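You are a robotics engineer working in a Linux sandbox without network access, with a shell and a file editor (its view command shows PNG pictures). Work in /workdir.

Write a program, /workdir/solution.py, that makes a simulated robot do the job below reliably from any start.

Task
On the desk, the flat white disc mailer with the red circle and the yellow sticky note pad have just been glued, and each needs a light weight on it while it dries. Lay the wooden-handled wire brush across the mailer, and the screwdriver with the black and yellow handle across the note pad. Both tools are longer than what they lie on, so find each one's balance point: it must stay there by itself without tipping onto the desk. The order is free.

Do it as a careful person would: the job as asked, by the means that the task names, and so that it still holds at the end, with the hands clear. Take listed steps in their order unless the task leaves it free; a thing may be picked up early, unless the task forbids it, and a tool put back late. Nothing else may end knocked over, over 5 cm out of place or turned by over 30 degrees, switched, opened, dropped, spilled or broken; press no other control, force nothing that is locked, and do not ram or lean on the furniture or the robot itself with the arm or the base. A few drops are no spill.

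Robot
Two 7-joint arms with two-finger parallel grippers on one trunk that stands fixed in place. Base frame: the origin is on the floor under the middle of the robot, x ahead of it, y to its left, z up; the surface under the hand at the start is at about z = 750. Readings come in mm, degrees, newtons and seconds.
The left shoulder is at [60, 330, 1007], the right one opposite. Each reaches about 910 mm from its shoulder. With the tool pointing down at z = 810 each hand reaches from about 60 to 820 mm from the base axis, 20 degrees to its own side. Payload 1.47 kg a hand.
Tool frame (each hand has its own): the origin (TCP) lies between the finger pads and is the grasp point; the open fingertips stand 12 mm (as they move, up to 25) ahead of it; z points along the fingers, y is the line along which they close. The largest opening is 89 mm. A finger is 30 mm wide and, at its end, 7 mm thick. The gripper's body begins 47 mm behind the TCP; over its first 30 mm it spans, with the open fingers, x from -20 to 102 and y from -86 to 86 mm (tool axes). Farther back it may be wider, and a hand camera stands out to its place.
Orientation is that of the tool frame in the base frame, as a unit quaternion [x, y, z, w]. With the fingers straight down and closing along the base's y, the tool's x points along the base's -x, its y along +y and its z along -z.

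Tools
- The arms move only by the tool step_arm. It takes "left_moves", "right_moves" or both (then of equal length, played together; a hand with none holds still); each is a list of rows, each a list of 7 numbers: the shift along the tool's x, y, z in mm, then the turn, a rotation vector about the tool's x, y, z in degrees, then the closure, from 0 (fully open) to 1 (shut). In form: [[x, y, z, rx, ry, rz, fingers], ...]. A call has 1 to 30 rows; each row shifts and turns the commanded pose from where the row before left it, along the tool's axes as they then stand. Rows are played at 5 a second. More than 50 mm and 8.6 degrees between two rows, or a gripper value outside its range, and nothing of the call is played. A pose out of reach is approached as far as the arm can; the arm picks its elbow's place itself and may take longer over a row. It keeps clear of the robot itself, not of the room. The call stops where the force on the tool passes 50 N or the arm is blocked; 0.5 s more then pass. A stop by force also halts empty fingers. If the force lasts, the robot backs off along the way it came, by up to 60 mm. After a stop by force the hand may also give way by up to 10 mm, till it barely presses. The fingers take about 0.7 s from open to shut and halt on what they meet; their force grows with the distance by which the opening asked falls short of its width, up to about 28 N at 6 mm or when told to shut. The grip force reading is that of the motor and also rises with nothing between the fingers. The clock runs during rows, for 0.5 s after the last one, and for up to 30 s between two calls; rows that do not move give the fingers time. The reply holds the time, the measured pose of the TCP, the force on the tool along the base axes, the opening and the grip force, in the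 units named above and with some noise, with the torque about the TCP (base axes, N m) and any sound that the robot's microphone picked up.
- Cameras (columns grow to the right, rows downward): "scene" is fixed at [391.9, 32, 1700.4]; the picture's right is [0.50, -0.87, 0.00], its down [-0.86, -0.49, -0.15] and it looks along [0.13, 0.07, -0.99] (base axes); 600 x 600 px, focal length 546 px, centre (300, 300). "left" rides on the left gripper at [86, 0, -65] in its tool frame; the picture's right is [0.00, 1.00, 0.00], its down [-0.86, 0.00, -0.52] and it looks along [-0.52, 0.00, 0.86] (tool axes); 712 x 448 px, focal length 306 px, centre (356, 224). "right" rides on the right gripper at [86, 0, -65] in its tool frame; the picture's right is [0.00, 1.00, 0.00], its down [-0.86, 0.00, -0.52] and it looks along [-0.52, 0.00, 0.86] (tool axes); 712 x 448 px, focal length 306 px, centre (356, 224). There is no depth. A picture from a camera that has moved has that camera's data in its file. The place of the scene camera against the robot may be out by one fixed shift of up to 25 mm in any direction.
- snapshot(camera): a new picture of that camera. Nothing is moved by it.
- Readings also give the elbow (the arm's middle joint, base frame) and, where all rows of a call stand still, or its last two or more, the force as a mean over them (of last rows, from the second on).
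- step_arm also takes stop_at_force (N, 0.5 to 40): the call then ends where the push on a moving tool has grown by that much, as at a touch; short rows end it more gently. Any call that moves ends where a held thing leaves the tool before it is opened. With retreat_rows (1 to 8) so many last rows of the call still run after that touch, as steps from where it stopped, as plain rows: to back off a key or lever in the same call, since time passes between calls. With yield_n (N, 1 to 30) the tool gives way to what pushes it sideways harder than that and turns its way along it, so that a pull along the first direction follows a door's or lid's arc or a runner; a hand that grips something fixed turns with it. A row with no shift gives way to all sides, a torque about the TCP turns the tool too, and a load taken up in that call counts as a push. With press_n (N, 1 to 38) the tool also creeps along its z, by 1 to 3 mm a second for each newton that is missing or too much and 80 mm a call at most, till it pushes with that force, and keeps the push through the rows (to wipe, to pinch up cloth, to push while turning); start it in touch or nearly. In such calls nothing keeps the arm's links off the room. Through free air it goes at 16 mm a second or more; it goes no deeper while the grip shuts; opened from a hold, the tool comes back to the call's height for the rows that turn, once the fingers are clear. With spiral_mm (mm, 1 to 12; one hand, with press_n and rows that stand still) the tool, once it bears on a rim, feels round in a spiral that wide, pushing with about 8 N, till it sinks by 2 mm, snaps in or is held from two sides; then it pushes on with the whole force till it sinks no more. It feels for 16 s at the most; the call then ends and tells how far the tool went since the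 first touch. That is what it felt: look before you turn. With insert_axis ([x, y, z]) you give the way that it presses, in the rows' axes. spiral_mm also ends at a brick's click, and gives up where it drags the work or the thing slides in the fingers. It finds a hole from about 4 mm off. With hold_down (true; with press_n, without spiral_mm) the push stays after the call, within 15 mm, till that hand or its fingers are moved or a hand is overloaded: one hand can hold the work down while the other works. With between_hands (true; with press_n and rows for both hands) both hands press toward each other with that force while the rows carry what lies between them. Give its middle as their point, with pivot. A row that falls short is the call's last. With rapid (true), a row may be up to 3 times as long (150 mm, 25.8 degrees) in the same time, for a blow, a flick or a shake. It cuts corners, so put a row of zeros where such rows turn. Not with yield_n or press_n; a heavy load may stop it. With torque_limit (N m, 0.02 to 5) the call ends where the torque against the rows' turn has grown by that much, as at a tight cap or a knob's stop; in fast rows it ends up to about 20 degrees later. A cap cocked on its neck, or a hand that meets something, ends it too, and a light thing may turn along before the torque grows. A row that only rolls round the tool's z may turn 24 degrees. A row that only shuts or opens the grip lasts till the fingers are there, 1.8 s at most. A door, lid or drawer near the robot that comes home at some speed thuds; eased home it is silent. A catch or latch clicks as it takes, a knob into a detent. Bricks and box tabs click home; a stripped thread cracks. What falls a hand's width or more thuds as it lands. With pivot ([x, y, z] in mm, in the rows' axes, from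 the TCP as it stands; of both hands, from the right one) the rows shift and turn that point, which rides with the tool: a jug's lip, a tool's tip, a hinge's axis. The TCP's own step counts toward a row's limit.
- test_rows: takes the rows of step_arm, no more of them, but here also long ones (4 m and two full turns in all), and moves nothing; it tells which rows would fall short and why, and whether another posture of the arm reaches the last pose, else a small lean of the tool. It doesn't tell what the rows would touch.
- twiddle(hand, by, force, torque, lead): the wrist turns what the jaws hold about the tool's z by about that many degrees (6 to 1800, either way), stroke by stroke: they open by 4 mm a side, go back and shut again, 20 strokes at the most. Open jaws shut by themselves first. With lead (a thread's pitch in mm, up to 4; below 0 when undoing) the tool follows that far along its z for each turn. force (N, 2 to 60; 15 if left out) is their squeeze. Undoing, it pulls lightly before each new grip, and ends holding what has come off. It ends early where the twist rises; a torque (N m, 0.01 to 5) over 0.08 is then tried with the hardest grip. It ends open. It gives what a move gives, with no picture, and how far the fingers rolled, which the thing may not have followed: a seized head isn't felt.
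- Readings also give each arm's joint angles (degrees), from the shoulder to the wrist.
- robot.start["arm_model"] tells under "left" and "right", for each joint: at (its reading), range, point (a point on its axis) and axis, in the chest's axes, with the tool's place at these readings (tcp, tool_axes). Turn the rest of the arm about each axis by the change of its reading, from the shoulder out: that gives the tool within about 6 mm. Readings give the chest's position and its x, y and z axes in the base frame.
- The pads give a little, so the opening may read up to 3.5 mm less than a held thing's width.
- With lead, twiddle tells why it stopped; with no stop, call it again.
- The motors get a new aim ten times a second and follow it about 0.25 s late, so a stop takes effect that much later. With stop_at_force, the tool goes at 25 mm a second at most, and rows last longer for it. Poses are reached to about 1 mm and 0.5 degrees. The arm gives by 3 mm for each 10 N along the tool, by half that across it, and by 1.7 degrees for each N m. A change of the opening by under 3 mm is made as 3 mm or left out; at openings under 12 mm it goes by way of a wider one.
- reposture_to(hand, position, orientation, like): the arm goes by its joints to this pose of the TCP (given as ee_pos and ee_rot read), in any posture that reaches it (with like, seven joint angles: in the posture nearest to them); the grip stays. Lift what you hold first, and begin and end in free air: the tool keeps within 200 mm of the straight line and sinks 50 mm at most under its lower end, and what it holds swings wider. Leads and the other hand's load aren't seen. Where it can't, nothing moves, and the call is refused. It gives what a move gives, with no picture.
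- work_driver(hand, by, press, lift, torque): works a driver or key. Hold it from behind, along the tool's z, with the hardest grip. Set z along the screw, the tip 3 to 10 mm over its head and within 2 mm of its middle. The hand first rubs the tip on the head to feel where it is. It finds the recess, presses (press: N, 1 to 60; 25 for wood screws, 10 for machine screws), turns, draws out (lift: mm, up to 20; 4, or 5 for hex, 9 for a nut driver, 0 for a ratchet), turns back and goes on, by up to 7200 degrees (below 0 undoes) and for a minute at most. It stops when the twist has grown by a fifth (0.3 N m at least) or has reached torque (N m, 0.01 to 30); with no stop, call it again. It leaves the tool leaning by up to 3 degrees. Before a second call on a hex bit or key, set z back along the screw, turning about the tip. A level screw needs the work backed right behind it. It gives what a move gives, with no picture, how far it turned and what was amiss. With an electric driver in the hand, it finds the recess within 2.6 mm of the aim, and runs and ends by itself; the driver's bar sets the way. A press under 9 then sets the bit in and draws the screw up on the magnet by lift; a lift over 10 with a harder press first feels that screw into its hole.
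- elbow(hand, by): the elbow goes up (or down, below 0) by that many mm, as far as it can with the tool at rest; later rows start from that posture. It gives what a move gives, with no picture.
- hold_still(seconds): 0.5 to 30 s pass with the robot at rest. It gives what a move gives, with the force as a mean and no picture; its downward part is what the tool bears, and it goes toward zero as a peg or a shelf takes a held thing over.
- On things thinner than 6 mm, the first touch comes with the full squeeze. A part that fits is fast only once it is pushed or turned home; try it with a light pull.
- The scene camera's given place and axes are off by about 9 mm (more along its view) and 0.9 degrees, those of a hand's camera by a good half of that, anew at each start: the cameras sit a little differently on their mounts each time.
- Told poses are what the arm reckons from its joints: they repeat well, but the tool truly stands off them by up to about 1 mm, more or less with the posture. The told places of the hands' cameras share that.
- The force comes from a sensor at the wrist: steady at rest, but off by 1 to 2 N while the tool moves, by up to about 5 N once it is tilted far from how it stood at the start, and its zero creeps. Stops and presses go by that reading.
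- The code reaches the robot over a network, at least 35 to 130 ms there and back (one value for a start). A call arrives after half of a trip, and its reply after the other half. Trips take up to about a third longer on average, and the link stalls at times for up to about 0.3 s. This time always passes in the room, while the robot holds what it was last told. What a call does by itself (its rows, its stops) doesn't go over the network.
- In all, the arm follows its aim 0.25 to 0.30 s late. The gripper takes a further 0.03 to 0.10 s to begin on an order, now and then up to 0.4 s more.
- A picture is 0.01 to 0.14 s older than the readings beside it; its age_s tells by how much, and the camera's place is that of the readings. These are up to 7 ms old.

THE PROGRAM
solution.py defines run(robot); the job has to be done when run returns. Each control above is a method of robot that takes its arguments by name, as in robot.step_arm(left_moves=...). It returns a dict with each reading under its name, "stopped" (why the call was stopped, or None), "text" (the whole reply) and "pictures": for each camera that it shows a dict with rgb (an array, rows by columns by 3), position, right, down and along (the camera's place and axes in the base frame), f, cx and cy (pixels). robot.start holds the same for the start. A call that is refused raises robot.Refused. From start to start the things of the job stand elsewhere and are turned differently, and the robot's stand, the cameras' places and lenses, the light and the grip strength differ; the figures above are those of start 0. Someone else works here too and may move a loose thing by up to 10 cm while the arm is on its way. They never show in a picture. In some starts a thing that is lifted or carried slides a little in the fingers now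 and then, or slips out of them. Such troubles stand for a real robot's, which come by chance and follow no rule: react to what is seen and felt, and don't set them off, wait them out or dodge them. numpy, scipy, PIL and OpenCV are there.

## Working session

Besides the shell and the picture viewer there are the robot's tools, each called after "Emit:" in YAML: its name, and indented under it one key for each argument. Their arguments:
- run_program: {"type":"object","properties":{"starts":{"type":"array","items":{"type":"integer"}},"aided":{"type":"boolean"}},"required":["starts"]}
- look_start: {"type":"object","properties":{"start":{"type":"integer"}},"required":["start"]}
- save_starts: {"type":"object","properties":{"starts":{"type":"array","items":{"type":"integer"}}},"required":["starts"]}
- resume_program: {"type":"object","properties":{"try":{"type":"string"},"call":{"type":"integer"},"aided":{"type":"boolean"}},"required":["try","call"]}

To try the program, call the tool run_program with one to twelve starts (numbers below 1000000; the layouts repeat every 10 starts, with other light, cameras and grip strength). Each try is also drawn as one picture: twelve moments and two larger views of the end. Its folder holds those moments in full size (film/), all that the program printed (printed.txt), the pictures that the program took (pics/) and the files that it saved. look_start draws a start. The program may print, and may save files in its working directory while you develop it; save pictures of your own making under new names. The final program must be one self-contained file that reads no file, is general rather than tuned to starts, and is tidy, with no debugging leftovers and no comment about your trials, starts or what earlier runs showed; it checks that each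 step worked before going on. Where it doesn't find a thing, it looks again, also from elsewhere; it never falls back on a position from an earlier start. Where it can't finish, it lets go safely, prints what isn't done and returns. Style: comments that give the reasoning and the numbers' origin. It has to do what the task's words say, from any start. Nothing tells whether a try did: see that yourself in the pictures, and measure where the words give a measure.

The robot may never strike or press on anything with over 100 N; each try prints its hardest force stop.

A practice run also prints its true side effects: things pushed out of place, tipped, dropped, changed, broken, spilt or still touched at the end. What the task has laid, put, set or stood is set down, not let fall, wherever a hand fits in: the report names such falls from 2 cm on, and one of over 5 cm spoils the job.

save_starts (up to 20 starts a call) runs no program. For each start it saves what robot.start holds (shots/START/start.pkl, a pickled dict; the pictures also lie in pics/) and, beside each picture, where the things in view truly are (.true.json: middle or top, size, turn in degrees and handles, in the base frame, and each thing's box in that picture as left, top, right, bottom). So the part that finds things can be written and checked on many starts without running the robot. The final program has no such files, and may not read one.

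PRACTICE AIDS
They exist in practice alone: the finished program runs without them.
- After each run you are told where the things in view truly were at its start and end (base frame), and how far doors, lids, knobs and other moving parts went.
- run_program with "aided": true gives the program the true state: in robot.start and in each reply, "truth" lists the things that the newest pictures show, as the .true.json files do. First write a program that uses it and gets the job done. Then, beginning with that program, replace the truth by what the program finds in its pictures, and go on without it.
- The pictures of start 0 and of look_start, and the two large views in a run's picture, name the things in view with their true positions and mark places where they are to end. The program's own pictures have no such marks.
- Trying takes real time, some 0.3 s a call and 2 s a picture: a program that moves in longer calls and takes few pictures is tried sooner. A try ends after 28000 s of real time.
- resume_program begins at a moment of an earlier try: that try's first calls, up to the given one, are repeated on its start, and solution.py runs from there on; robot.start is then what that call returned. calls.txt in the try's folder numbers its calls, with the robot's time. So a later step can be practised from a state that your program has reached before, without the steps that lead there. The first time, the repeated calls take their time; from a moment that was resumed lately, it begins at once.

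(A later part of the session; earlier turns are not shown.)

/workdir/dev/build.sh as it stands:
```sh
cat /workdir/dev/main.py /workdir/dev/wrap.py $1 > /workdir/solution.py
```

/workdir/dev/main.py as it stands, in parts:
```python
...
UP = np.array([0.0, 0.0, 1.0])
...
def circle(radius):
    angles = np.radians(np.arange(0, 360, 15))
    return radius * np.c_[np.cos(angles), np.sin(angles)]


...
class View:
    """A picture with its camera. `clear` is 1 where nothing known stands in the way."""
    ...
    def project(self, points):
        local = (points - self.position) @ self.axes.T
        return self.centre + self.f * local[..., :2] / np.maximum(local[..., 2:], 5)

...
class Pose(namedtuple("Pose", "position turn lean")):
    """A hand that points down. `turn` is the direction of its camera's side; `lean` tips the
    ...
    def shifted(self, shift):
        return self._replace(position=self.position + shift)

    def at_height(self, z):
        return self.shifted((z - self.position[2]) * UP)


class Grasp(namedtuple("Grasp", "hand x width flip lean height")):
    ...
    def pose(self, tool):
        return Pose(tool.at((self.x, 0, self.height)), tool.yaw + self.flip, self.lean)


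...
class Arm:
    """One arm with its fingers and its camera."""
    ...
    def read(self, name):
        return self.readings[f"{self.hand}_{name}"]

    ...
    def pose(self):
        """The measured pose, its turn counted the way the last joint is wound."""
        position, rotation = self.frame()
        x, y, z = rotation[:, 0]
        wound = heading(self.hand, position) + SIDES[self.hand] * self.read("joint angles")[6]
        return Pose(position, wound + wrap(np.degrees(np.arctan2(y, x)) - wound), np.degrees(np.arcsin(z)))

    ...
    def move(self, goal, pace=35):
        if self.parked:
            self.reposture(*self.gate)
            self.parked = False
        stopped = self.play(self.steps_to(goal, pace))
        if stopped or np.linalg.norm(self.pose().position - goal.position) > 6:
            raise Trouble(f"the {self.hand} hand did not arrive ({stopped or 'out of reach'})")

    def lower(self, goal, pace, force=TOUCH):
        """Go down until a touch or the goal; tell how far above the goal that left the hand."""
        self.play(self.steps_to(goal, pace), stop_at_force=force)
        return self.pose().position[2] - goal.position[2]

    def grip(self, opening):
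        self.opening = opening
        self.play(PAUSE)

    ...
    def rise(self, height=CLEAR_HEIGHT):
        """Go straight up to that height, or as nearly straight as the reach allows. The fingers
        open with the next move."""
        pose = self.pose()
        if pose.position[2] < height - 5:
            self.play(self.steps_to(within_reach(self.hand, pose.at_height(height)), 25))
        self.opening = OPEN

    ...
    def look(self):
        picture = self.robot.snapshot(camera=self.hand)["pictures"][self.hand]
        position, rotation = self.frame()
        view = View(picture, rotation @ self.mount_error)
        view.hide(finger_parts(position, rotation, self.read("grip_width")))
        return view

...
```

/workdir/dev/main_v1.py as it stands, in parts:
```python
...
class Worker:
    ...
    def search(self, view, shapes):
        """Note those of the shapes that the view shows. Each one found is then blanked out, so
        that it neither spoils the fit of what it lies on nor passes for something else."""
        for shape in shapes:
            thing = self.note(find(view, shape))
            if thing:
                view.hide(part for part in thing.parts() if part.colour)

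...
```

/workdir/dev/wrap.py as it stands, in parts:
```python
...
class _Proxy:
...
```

```bash
cd /workdir; for d in runs/003* runs/004* runs/005*; do echo == $d; grep '^snap' $d/log.txt | python -c "
import sys,re
last=None
for l in sys.stdin:
    m=re.search(r\"\('flat s'.*?\]\)\",l); p=re.search(r\"\('sticky'.*?\]\)\",l)
    s=m.group(0) if m else ''
    if s!=last: print(l.split('[')[0][5:], s[10:], p.group(0)[10:45] if p else '')
    last=s
"; done; grep -h "TRUTH flat" runs/00[6-9]*/log.txt runs/01[01]*/log.txt | grep -v "tilt 0" | cut -c1-170 | head -40
```

```text
== runs/003_start3
park   [387.0, 106.0, 765.0], 91.0, 0, [750.0, 781.0])  [351.0, -159.0, 753.0], -34.0, 0, 
held flat screwdriver   [387.0, 107.0, 801.0], 91.0, 0, [785.0, 816.0])  [351.0, -159.0, 753.0], -34.0, 0, 
before sticky note pad   [355.0, -36.0, 800.0], 101.0, 1, [784.0, 817.0])  [351.0, -159.0, 753.0], -34.0, 0, 
over sticky note pad   [342.0, -114.0, 801.0], 101.0, 1, [784.0, 818.0])  [351.0, -159.0, 753.0], -34.0, 0, 
down sticky note pad   [341.0, -114.0, 773.0], 103.0, 6, [746.0, 800.0])  [351.0, -162.0, 753.0], -35.0, 0, 
open sticky note pad   [346.0, -113.0, 770.0], 103.0, 25, [740.0, 801.0])  [350.0, -162.0, 753.0], -35.0, 0, 
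== runs/003_start7
park   [470.0, 30.0, 765.0], 90.0, 0, [750.0, 781.0])  [461.0, -188.0, 753.0], 143.0, 0, 
shut flat screwdriver   [470.0, 30.0, 765.0], 90.0, 1, [749.0, 782.0])  [461.0, -188.0, 753.0], 143.0, 0, 
held flat screwdriver   [470.0, 31.0, 800.0], 90.0, 1, [784.0, 817.0])  [461.0, -188.0, 753.0], 143.0, 0, 
before sticky note pad   [460.0, -63.0, 799.0], 97.0, 1, [783.0, 816.0])  [461.0, -188.0, 753.0], 143.0, 0, 
over sticky note pad   [454.0, -143.0, 800.0], 98.0, 1, [783.0, 817.0])  [461.0, -188.0, 753.0], 143.0, 0, 
down sticky note pad   [457.0, -144.0, 783.0], 96.0, 7, [755.0, 811.0])  [462.0, -187.0, 753.0], 142.0, 0, 
open sticky note pad   [426.0, -155.0, 769.0], 113.0, 79, [743.0, 794.0])  [462.0, -187.0, 753.0], 142.0, 0, 
== runs/003_start8
park   [405.0, -58.0, 765.0], -82.0, 0, [750.0, 781.0])  [387.0, -350.0, 753.0], 23.0, 0, [
held flat screwdriver   [404.0, -58.0, 800.0], -83.0, 0, [785.0, 816.0])  [387.0, -350.0, 753.0], 23.0, 0, [
before sticky note pad   [373.0, -311.0, 800.0], -112.0, 0, [784.0, 816.0])  [387.0, -350.0, 753.0], 23.0, 0, [
over sticky note pad   [369.0, -392.0, 800.0], -113.0, 0, [784.0, 815.0])  [387.0, -350.0, 753.0], 23.0, 0, [
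down sticky note pad   [370.0, -390.0, 780.0], -113.0, 2, [760.0, 800.0])  [387.0, -351.0, 753.0], 24.0, 0, [
open sticky note pad   [356.0, -382.0, 772.0], -132.0, 29, [749.0, 794.0])  [388.0, -351.0, 753.0], 24.0, 0, [
== runs/004_start7
x   [470.0, 30.0, 765.0], 90.0, 0, [750.0, 781.0])  [461.0, -188.0, 753.0], 143.0, 0, 
held   [470.0, 30.0, 802.0], 90.0, 1, [785.0, 818.0])  [461.0, -188.0, 753.0], 143.0, 0, 
over   [426.0, -175.0, 801.0], 143.0, 1, [784.0, 818.0])  [461.0, -188.0, 753.0], 143.0, 0, 
placed   [426.0, -176.0, 771.0], 143.0, 0, [756.0, 787.0])  [461.0, -188.0, 753.0], 143.0, 0, 
held   [427.0, -175.0, 801.0], 143.0, 0, [786.0, 817.0])  [461.0, -187.0, 753.0], 143.0, 0, 
over   [434.0, -181.0, 801.0], 143.0, 0, [785.0, 817.0])  [461.0, -187.0, 753.0], 143.0, 0, 
placed   [434.0, -182.0, 771.0], 144.0, 0, [756.0, 787.0])  [461.0, -187.0, 753.0], 143.0, 0, 
held   [434.0, -181.0, 801.0], 144.0, 0, [786.0, 817.0])  [461.0, -187.0, 753.0], 143.0, 0, 
over   [419.0, -169.0, 802.0], 143.0, 1, [785.0, 818.0])  [461.0, -187.0, 753.0], 143.0, 0, 
placed   [419.0, -168.0, 771.0], 143.0, 0, [756.0, 787.0])  [461.0, -187.0, 753.0], 143.0, 0, 
held   [419.0, -168.0, 801.0], 144.0, 1, [785.0, 817.0])  [462.0, -186.0, 753.0], 143.0, 0, 
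over   [432.0, -169.0, 802.0], 144.0, 1, [786.0, 817.0])  [462.0, -186.0, 753.0], 143.0, 0, 
placed   [435.0, -166.0, 771.0], 144.0, 0, [756.0, 787.0])  [465.0, -183.0, 753.0], 144.0, 0, 
held   [437.0, -165.0, 801.0], 143.0, 2, [784.0, 817.0])  [464.0, -183.0, 753.0], 144.0, 0, 
over   [425.0, -178.0, 801.0], 143.0, 3, [785.0, 818.0])  [464.0, -183.0, 753.0], 144.0, 0, 
placed   [425.0, -179.0, 771.0], 144.0, 0, [756.0, 787.0])  [464.0, -183.0, 753.0], 144.0, 0, 
held   [424.0, -179.0, 802.0], 145.0, 1, [786.0, 818.0])  [464.0, -183.0, 753.0], 144.0, 0, 
over   [444.0, -183.0, 803.0], 145.0, 1, [786.0, 819.0])  [464.0, -183.0, 753.0], 144.0, 0, 
placed   [445.0, -183.0, 771.0], 144.0, 0, [756.0, 787.0])  [464.0, -183.0, 753.0], 144.0, 0, 
held   [445.0, -182.0, 801.0], 145.0, 1, [784.0, 817.0])  [464.0, -182.0, 753.0], 144.0, 0, 
over   [412.0, -159.0, 800.0], 145.0, 1, [784.0, 817.0])  [464.0, -182.0, 753.0], 144.0, 0, 
placed   [404.0, -156.0, 761.0], 147.0, 20, [710.0, 813.0])  [464.0, -182.0, 753.0], 144.0, 0, 
held   [404.0, -156.0, 781.0], 149.0, 20, [730.0, 832.0])  [464.0, -182.0, 753.0], 144.0, 0, 
over   [441.0, -161.0, 781.0], 145.0, 20, [729.0, 833.0])  [464.0, -182.0, 753.0], 144.0, 0, 
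placed   [440.0, -159.0, 771.0], 145.0, 1, [756.0, 787.0])  [465.0, -181.0, 753.0], 144.0, 0, 
held   [433.0, -164.0, 789.0], 151.0, 1, [772.0, 805.0])  [461.0, -184.0, 753.0], 146.0, 0, 
over   [445.0, -194.0, 794.0], 152.0, 1, [778.0, 811.0])  [461.0, -184.0, 753.0], 146.0, 0, 
placed   [445.0, -194.0, 771.0], 152.0, 0, [756.0, 787.0])  [461.0, -184.0, 753.0], 146.0, 0, 
held   [446.0, -193.0, 802.0], 152.0, 1, [785.0, 819.0])  [461.0, -183.0, 753.0], 146.0, 0, 
over   [400.0, -157.0, 802.0], 147.0, 0, [786.0, 818.0])  [461.0, -183.0, 753.0], 146.0, 0, 
placed   [468.0, -195.0, 15.0], -154.0, 0, [0.0, 31.0])  [462.0, -182.0, 753.0], 145.0, 0, 
== runs/005_start10
park   [469.0, 165.0, 765.0], 92.0, 0, [750.0, 781.0])  [448.0, -13.0, 753.0], -44.0, 0, [
held   [469.0, 166.0, 798.0], 93.0, 2, [781.0, 814.0])  [448.0, -13.0, 753.0], -44.0, 0, [
over   [442.0, 8.0, 798.0], 137.0, 2, [781.0, 815.0])  [448.0, -13.0, 753.0], -44.0, 0, [
placed   [442.0, 8.0, 771.0], 137.0, 0, [756.0, 787.0])  [448.0, -13.0, 753.0], -44.0, 0, [
held   [443.0, 8.0, 797.0], 138.0, 0, [781.0, 813.0])  [448.0, -13.0, 753.0], -44.0, 0, [
over   [441.0, 3.0, 798.0], 156.0, 0, [781.0, 814.0])  [448.0, -13.0, 753.0], -44.0, 0, [
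placed   [441.0, 3.0, 771.0], 156.0, 0, [756.0, 787.0])  [449.0, -13.0, 753.0], -44.0, 0, [
held   [441.0, 4.0, 798.0], 155.0, 1, [781.0, 814.0])  [448.0, -13.0, 753.0], -45.0, 0, [
over   [439.0, 1.0, 798.0], 169.0, 1, [781.0, 815.0])  [448.0, -13.0, 753.0], -45.0, 0, [
placed   [440.0, 0.0, 771.0], 169.0, 0, [756.0, 787.0])  [448.0, -13.0, 753.0], -45.0, 0, [
held   [439.0, 0.0, 799.0], 169.0, 0, [783.0, 815.0])  [448.0, -12.0, 753.0], -44.0, 0, [
over   [449.0, 15.0, 799.0], 116.0, 1, [782.0, 815.0])  [448.0, -12.0, 753.0], -44.0, 0, [
placed   [448.0, 14.0, 771.0], 116.0, 0, [756.0, 787.0])  [446.0, -14.0, 753.0], -46.0, 0, [
held   [448.0, 13.0, 796.0], 116.0, 0, [780.0, 811.0])  [446.0, -14.0, 753.0], -46.0, 0, [
over   [442.0, -4.0, 797.0], -176.0, 0, [781.0, 812.0])  [446.0, -14.0, 753.0], -46.0, 0, [
placed   [442.0, -3.0, 771.0], -177.0, 1, [755.0, 788.0])  [446.0, -14.0, 753.0], -46.0, 0, [
held   [443.0, -3.0, 798.0], -178.0, 2, [782.0, 814.0])  [446.0, -15.0, 753.0], -46.0, 0, [
over   [444.0, -8.0, 798.0], -161.0, 2, [782.0, 814.0])  [446.0, -15.0, 753.0], -46.0, 0, [
placed   [443.0, -7.0, 773.0], -162.0, 6, [750.0, 796.0])  [446.0, -15.0, 753.0], -46.0, 0, [
held   [443.0, -7.0, 803.0], -162.0, 6, [781.0, 826.0])  [446.0, -15.0, 753.0], -46.0, 0, [
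over   [446.0, -14.0, 803.0], -136.0, 6, [780.0, 826.0])  [446.0, -15.0, 753.0], -46.0, 0, [
placed   [447.0, -15.0, 774.0], -137.0, 6, [748.0, 801.0])  [446.0, -15.0, 753.0], -46.0, 0, [
held   [448.0, -15.0, 804.0], -137.0, 6, [777.0, 832.0])  [445.0, -15.0, 753.0], -46.0, 0, [
over   [453.0, 14.0, 805.0], 100.0, 6, [778.0, 832.0])  [445.0, -15.0, 753.0], -46.0, 0, [
placed   [454.0, 15.0, 770.0], 101.0, 7, [744.0, 797.0])  [445.0, -15.0, 753.0], -46.0, 0, [
over   [453.0, 15.0, 770.0], 101.0, 7, [744.0, 797.0])  [445.0, -15.0, 753.0], -46.0, 0, [
held   [453.0, 15.0, 770.0], 101.0, 7, [744.0, 796.0])  [445.0, -15.0, 753.0], -46.0, 0, [
over   [453.0, 15.0, 770.0], 102.0, 7, [744.0, 796.0])  [445.0, -15.0, 753.0], -46.0, 0, [
held   [453.0, 15.0, 770.0], 102.0, 7, [745.0, 796.0])  [445.0, -15.0, 753.0], -46.0, 0, [
over   [453.0, 15.0, 770.0], 102.0, 6, [745.0, 796.0])  [445.0, -15.0, 753.0], -46.0, 0, [
# TRUTH flat screwdriver [483.0, 131.0, 765.0] -173.0 -> [483.0, 131.0, 765.0] -174.0 tilt 1  inhand [-48.3   0.3  13.5]
# TRUTH flat screwdriver [483.0, 131.0, 765.0] -174.0 -> [483.0, 130.0, 797.0] -173.0 tilt 1  inhand [-48.7   0.4  13.4]
# TRUTH flat screwdriver [483.0, 130.0, 797.0] -173.0 -> [484.0, -210.0, 797.0] -89.0 tilt 2  inhand [-48.8   0.8  13. ]
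# TRUTH flat screwdriver [484.0, -210.0, 797.0] -89.0 -> [484.0, -210.0, 790.0] -89.0 tilt 2  inhand [-48.7   0.5  13.4]
# TRUTH flat screwdriver [484.0, -210.0, 790.0] -89.0 -> [484.0, -210.0, 771.0] -89.0 tilt 1  inhand [-48.8   0.4  13. ]
# TRUTH flat screwdriver [387.0, 106.0, 765.0] 90.0 -> [387.0, 106.0, 794.0] 90.0 tilt 1  inhand [-43.5  -1.4  15.6]
# TRUTH flat screwdriver [342.0, -137.0, 788.0] 150.0 -> [342.0, -137.0, 771.0] 150.0 tilt 1  inhand [-42.3  -1.2  15.1]
# TRUTH flat screwdriver [442.0, 39.0, 765.0] -110.0 -> [442.0, 39.0, 765.0] -110.0 tilt 2  inhand [-42.   -0.5  13.6]
# TRUTH flat screwdriver [442.0, 39.0, 765.0] -110.0 -> [442.0, 39.0, 797.0] -110.0 tilt 1  inhand [-42.2  -0.2  13.1]
# TRUTH flat screwdriver [442.0, 39.0, 797.0] -110.0 -> [474.0, -289.0, 797.0] -80.0 tilt 11  inhand [-41.3  -0.2  14.4]
# TRUTH flat screwdriver [474.0, -289.0, 797.0] -80.0 -> [478.0, -288.0, 789.0] -80.0 tilt 11  inhand [-41.7  -0.4  13.9]
# TRUTH flat screwdriver [478.0, -288.0, 789.0] -80.0 -> [478.0, -288.0, 771.0] -79.0 tilt 11  inhand [-41.8  -0.9  14.6]
# TRUTH flat screwdriver [339.0, 66.0, 765.0] -70.0 -> [339.0, 66.0, 765.0] -71.0 tilt 2  inhand [47.5 -0.3 13.6]
# TRUTH flat screwdriver [339.0, 66.0, 765.0] -71.0 -> [340.0, 65.0, 797.0] -71.0 tilt 2  inhand [47.9 -0.1 13.8]
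# TRUTH flat screwdriver [340.0, 65.0, 797.0] -71.0 -> [416.0, -122.0, 796.0] -87.0 tilt 1  inhand [47.4 -0.9 13.3]
# TRUTH flat screwdriver [416.0, -122.0, 796.0] -86.0 -> [415.0, -121.0, 789.0] -86.0 tilt 1  inhand [47.8 -0.3 13.7]
# TRUTH flat screwdriver [415.0, -121.0, 789.0] -86.0 -> [416.0, -121.0, 772.0] -87.0 tilt 2  inhand [47.9 -0.7 12.9]
# TRUTH flat screwdriver [396.0, -21.0, 765.0] 79.0 -> [396.0, -21.0, 765.0] 78.0 tilt 2  inhand [46.5  0.6 13.6]
# TRUTH flat screwdriver [396.0, -21.0, 765.0] 78.0 -> [396.0, -21.0, 834.0] 78.0 tilt 1  inhand [47.   0.4 14. ]
# TRUTH flat screwdriver [396.0, -21.0, 834.0] 78.0 -> [469.0, -305.0, 832.0] -59.0 tilt 2  inhand [46.8  0.9 13.5]
# TRUTH flat screwdriver [469.0, -305.0, 832.0] -59.0 -> [463.0, -336.0, 832.0] -78.0 tilt 2  inhand [46.7  0.6 13.6]
# TRUTH flat screwdriver [463.0, -336.0, 832.0] -78.0 -> [464.0, -338.0, 788.0] -78.0 tilt 2  inhand [46.8  0.  14.3]
# TRUTH flat screwdriver [464.0, -338.0, 788.0] -78.0 -> [464.0, -338.0, 772.0] -78.0 tilt 1  inhand [47.1  0.2 12.4]
# TRUTH flat screwdriver [470.0, 30.0, 765.0] 90.0 -> [470.0, 30.0, 765.0] 90.0 tilt 1  inhand [-42.5  -0.5  15. ]
# TRUTH flat screwdriver [470.0, 30.0, 765.0] 90.0 -> [469.0, 30.0, 795.0] 90.0 tilt 1  inhand [-42.7  -0.9  14.6]
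# TRUTH flat screwdriver [469.0, 30.0, 795.0] 90.0 -> [440.0, -183.0, 795.0] 127.0 tilt 1  inhand [-42.3   0.3  14.4]
# TRUTH flat screwdriver [440.0, -183.0, 795.0] 127.0 -> [441.0, -182.0, 789.0] 127.0 tilt 2  inhand [-42.4  -0.7  14.1]
# TRUTH flat screwdriver [441.0, -182.0, 789.0] 127.0 -> [441.0, -183.0, 772.0] 127.0 tilt 2  inhand [-41.7   0.2  13.5]
# TRUTH flat screwdriver [405.0, -58.0, 765.0] -82.0 -> [405.0, -58.0, 765.0] -84.0 tilt 1  inhand [-43.1  -1.6  14.1]
# TRUTH flat screwdriver [405.0, -58.0, 765.0] -84.0 -> [406.0, -58.0, 797.0] -83.0 tilt 1  inhand [-43.1  -0.8  13.5]
# TRUTH flat screwdriver [406.0, -58.0, 797.0] -83.0 -> [363.0, -348.0, 794.0] -143.0 tilt 1  inhand [-43.6  -0.7  13.8]
# TRUTH flat screwdriver [363.0, -348.0, 794.0] -143.0 -> [363.0, -349.0, 790.0] -143.0 tilt 1  inhand [-44.1  -1.   13.9]
# TRUTH flat screwdriver [363.0, -349.0, 790.0] -143.0 -> [364.0, -349.0, 771.0] -143.0 tilt 1  inhand [-43.8  -0.7  13.8]
# TRUTH flat screwdriver [419.0, 30.0, 765.0] 90.0 -> [420.0, 29.0, 834.0] 90.0 tilt 1  inhand [46.7  0.  13.3]
# TRUTH flat screwdriver [466.0, -162.0, 832.0] -47.0 -> [452.0, -190.0, 832.0] -69.0 tilt 1  inhand [47.1 -0.  14. ]
# TRUTH flat screwdriver [403.0, 36.0, 765.0] 80.0 -> [403.0, 36.0, 765.0] 80.0 tilt 1  inhand [42.1 -1.4 13.7]
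# TRUTH flat screwdriver [403.0, 36.0, 765.0] 80.0 -> [402.0, 36.0, 791.0] 80.0 tilt 1  inhand [42.  -1.6 13.5]
# TRUTH flat screwdriver [402.0, 36.0, 791.0] 80.0 -> [393.0, -281.0, 789.0] 69.0 tilt 1  inhand [41.3 -0.7 13.6]
# TRUTH flat screwdriver [393.0, -280.0, 791.0] 69.0 -> [393.0, -280.0, 789.0] 69.0 tilt 1  inhand [41.6 -0.8 13.7]
# TRUTH flat screwdriver [393.0, -280.0, 789.0] 69.0 -> [393.0, -280.0, 771.0] 69.0 tilt 1  inhand [41.7 -1.7 13.7]
```

```bash
cd /workdir; sed -n 55,80p runs/012_start102/calls.txt | cut -c1-150
cat > dev/x_probe.py <<'E'

def run(robot):
    r=_Proxy(robot)
    def tr(tag):
        x=_T.get('flat screwdriver'); p=_T.get('sticky note pad')
        print(tag, x and (x['centre'],x['yaw'],x['tilt'],x['foot_top_z'],x['handles']), p and (p['centre'],p['yaw'],p['tilt']))
    a=Arm(r,'right'); a.opening=0
    try:
        a.look(); tr('held')
        a.lower(a.pose().at_height(781), pace=1.2); a.look(); tr('down')
        a.grip(a.read('grip_width')+8); a.look(); tr('open')
        for k in range(5):
            a.move(a.pose().shifted(10*UP),8); a.look(); tr('up%d'%k)
        a.rise(); a.look(); tr('high')
        a.move(Pose(np.array([500,-215,830.]),0,0)); a.look(); tr('side')
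    finally: _pk.dump(_SHOTS,open('shots.pkl','wb'))
E
sh dev/build.sh dev/x_probe.py
```

```text
55 86.5 s snapshot
56 87.8 s step_arm
57 87.9 s snapshot
58 89.5 s step_arm
59 89.6 s snapshot
60 91.2 s step_arm
61 91.3 s snapshot
62 92.7 s step_arm
63 92.8 s snapshot
64 94.2 s step_arm
65 94.3 s snapshot
66 99.9 s step_arm
67 101.0 s step_arm
68 102.2 s step_arm
69 104.7 s step_arm
70 107.0 s step_arm
71 108.7 s step_arm
72 108.8 s snapshot
73 113.7 s step_arm
74 116.3 s reposture_to
75 116.4 s snapshot
76 124.0 s reposture_to
77 126.7 s step_arm
78 126.8 s snapshot
79 130.9 s step_arm
80 131.0 s snapshot
```

Emit:
resume_program:
  try: "012_start102"
  call: 64
  aided: true

```text
start 102: the program ran to its end; ended at 115 s after 19 calls; force stops 0; side effects: none; picture: runs/013_start102/film.png
truly, at the start (base frame, mm): flat screwdriver middle [483.0, 131.0, 765.0], turned -173.0 degrees; sticky note pad middle [469.0, -189.0, 753.0], turned -74.0 degrees; wire brush middle [803.0, 134.0, 770.0], turned -9.0 degrees; disc mailer middle [689.0, -41.0, 756.0], turned 108.0 degrees; audio mixer mic level knob middle [583.0, -180.0, 788.0], turned to 0.0 degrees (shut 0.0, open 270.0); audio mixer guest level knob middle [583.0, -218.0, 788.0], turned to 0.0 degrees (shut 0.0, open 270.0); audio mixer mic pan knob middle [608.0, -180.0, 791.0], turned to 135.0 degrees (shut 0.0, open 270.0); audio mixer deck level knob middle [583.0, -256.0, 788.0], turned to 0.0 degrees (shut 0.0, open 270.0); audio mixer guest pan knob middle [608.0, -218.0, 791.0], turned to 135.0 degrees (shut 0.0, open 270.0); audio mixer deck pan knob middle [608.0, -256.0, 791.0], turned to 135.0 degrees (shut 0.0, open 270.0); audio mixer mic bass knob middle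 [633.0, -180.0, 794.0], turned to 135.0 degrees (shut 0.0, open 270.0); audio mixer computer level knob middle [583.0, -294.0, 788.0], turned to 135.0 degrees (shut 0.0, open 270.0); audio mixer guest bass knob middle [633.0, -218.0, 794.0], turned to 135.0 degrees (shut 0.0, open 270.0); audio mixer deck bass knob middle [633.0, -256.0, 794.0], turned to 135.0 degrees (shut 0.0, open 270.0); audio mixer computer pan knob middle [608.0, -294.0, 791.0], turned to 135.0 degrees (shut 0.0, open 270.0); audio mixer mic treble knob middle [659.0, -180.0, 797.0], turned to 135.0 degrees (shut 0.0, open 270.0)
truly, at the end (base frame, mm): flat screwdriver middle [484.0, -204.0, 763.0], turned -90.0 degrees; sticky note pad middle [469.0, -189.0, 753.0], turned -74.0 degrees; wire brush middle [803.0, 134.0, 770.0], turned -9.0 degrees; disc mailer middle [689.0, -41.0, 756.0], turned 108.0 degrees; audio mixer guest level knob middle [583.0, -218.0, 788.0], turned to 0.0 degrees (shut 0.0, open 270.0); audio mixer mic level knob middle [583.0, -180.0, 788.0], turned to 0.0 degrees (shut 0.0, open 270.0); audio mixer deck level knob middle [583.0, -256.0, 788.0], turned to 0.0 degrees (shut 0.0, open 270.0); audio mixer guest pan knob middle [608.0, -218.0, 791.0], turned to 135.0 degrees (shut 0.0, open 270.0); audio mixer mic pan knob middle [608.0, -180.0, 791.0], turned to 135.0 degrees (shut 0.0, open 270.0); audio mixer computer level knob middle [583.0, -294.0, 788.0], turned to 135.0 degrees (shut 0.0, open 270.0); audio mixer deck pan knob middle [608.0, -256.0, 791.0], turned to 135.0 degrees (shut 0.0, open 270.0); audio mixer guest bass knob middle [633.0, -218.0, 794.0], turned to 135.0 degrees (shut 0.0, open 270.0); audio mixer computer pan knob middle [608.0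, -294.0, 791.0], turned to 135.0 degrees (shut 0.0, open 270.0); audio mixer mic bass knob middle [633.0, -180.0, 794.0], turned to 135.0 degrees (shut 0.0, open 270.0); audio mixer deck bass knob middle [633.0, -256.0, 794.0], turned to 135.0 degrees (shut 0.0, open 270.0); audio mixer computer bass knob middle [633.0, -294.0, 794.0], turned to 135.0 degrees (shut 0.0, open 270.0)
truly, parts that move: audio mixer mic level knob turns from 0 (shut) to 270 (open) degrees: 0 at the start, 0 to 0 on the way, 0 at the end; audio mixer guest level knob turns from 0 (shut) to 270 (open) degrees: 0 at the start, 0 to 0 on the way, 0 at the end; audio mixer mic pan knob turns from 0 (shut) to 270 (open) degrees: 135 at the start, 135 to 135 on the way, 135 at the end; audio mixer deck level knob turns from 0 (shut) to 270 (open) degrees: 0 at the start, 0 to 0 on the way, 0 at the end; audio mixer guest pan knob turns from 0 (shut) to 270 (open) degrees: 135 at the start, 135 to 135 on the way, 135 at the end; audio mixer deck pan knob turns from 0 (shut) to 270 (open) degrees: 135 at the start, 135 to 135 on the way, 135 at the end; audio mixer mic bass knob turns from 0 (shut) to 270 (open) degrees: 135 at the start, 135 to 135 on the way, 135 at the end; audio mixer computer level knob turns from 0 (shut) to 270 (open) degrees: 135 at the start, 135 to 135 on the way, 135 at the end
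held ([483.0, -204.0, 784.0], -89.0, 169, [751.0, 816.0], [[482.0, -145.0, 793.0]]) ([469.0, -189.0, 753.0], -74.0, 0)
down ([483.0, -204.0, 764.0], -90.0, 171, [735.0, 793.0], [[483.0, -144.0, 771.0]]) ([469.0, -189.0, 753.0], -74.0, 0)
open ([484.0, -204.0, 763.0], -90.0, 173, [736.0, 791.0], [[485.0, -144.0, 771.0]]) ([469.0, -189.0, 753.0], -74.0, 0)
up0 ([484.0, -204.0, 763.0], -90.0, 173, [736.0, 791.0], [[485.0, -144.0, 771.0]]) ([469.0, -189.0, 753.0], -74.0, 0)
up1 ([484.0, -204.0, 763.0], -90.0, 173, [736.0, 791.0], [[485.0, -144.0, 771.0]]) ([469.0, -189.0, 753.0], -74.0, 0)
up2 ([484.0, -204.0, 763.0], -90.0, 173, [736.0, 791.0], [[485.0, -144.0, 771.0]]) ([469.0, -189.0, 753.0], -74.0, 0)
up3 ([484.0, -204.0, 763.0], -90.0, 173, [736.0, 791.0], [[485.0, -144.0, 771.0]]) ([469.0, -189.0, 753.0], -74.0, 0)
up4 ([484.0, -204.0, 763.0], -90.0, 173, [736.0, 791.0], [[485.0, -144.0, 771.0]]) ([469.0, -189.0, 753.0], -74.0, 0)
high ([484.0, -204.0, 763.0], -90.0, 173, [736.0, 791.0], [[485.0, -144.0, 771.0]]) ([469.0, -189.0, 753.0], -74.0, 0)
side ([484.0, -204.0, 763.0], -90.0, 173, [736.0, 791.0], [[485.0, -144.0, 771.0]]) ([469.0, -189.0, 753.0], -74.0, 0)
```

```bash
cd /workdir; python - <<'E'
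import pickle,cv2,numpy as np,sys
sys.path.insert(0,'dev')
import main as M
S=pickle.load(open('runs/013_start102/shots.pkl','rb'))
ims=[]
for s in (S[-2],S[-1]):
    im=cv2.resize(np.ascontiguousarray(s['pic']['rgb']),None,fx=2,fy=2,interpolation=cv2.INTER_CUBIC)
    R=M.Rotation.from_quat(s['state']['right_ee_rot']).as_matrix()
    v=M.View(s['pic'],R@np.array([1.2,2.8,-6.2]))
    for z,c in((750,(255,0,0)),(760,(0,255,0)),(771,(0,128,255))):
        p=(v.project(np.array([484,-311,z]))+.5)*2
        cv2.circle(im,(int(p[0])+14,int(p[1])),3,c,-1)
    ims.append(im)
cv2.imwrite('/tmp/s.png',ims[1][...,::-1])
E
```

```text
(no output)
```

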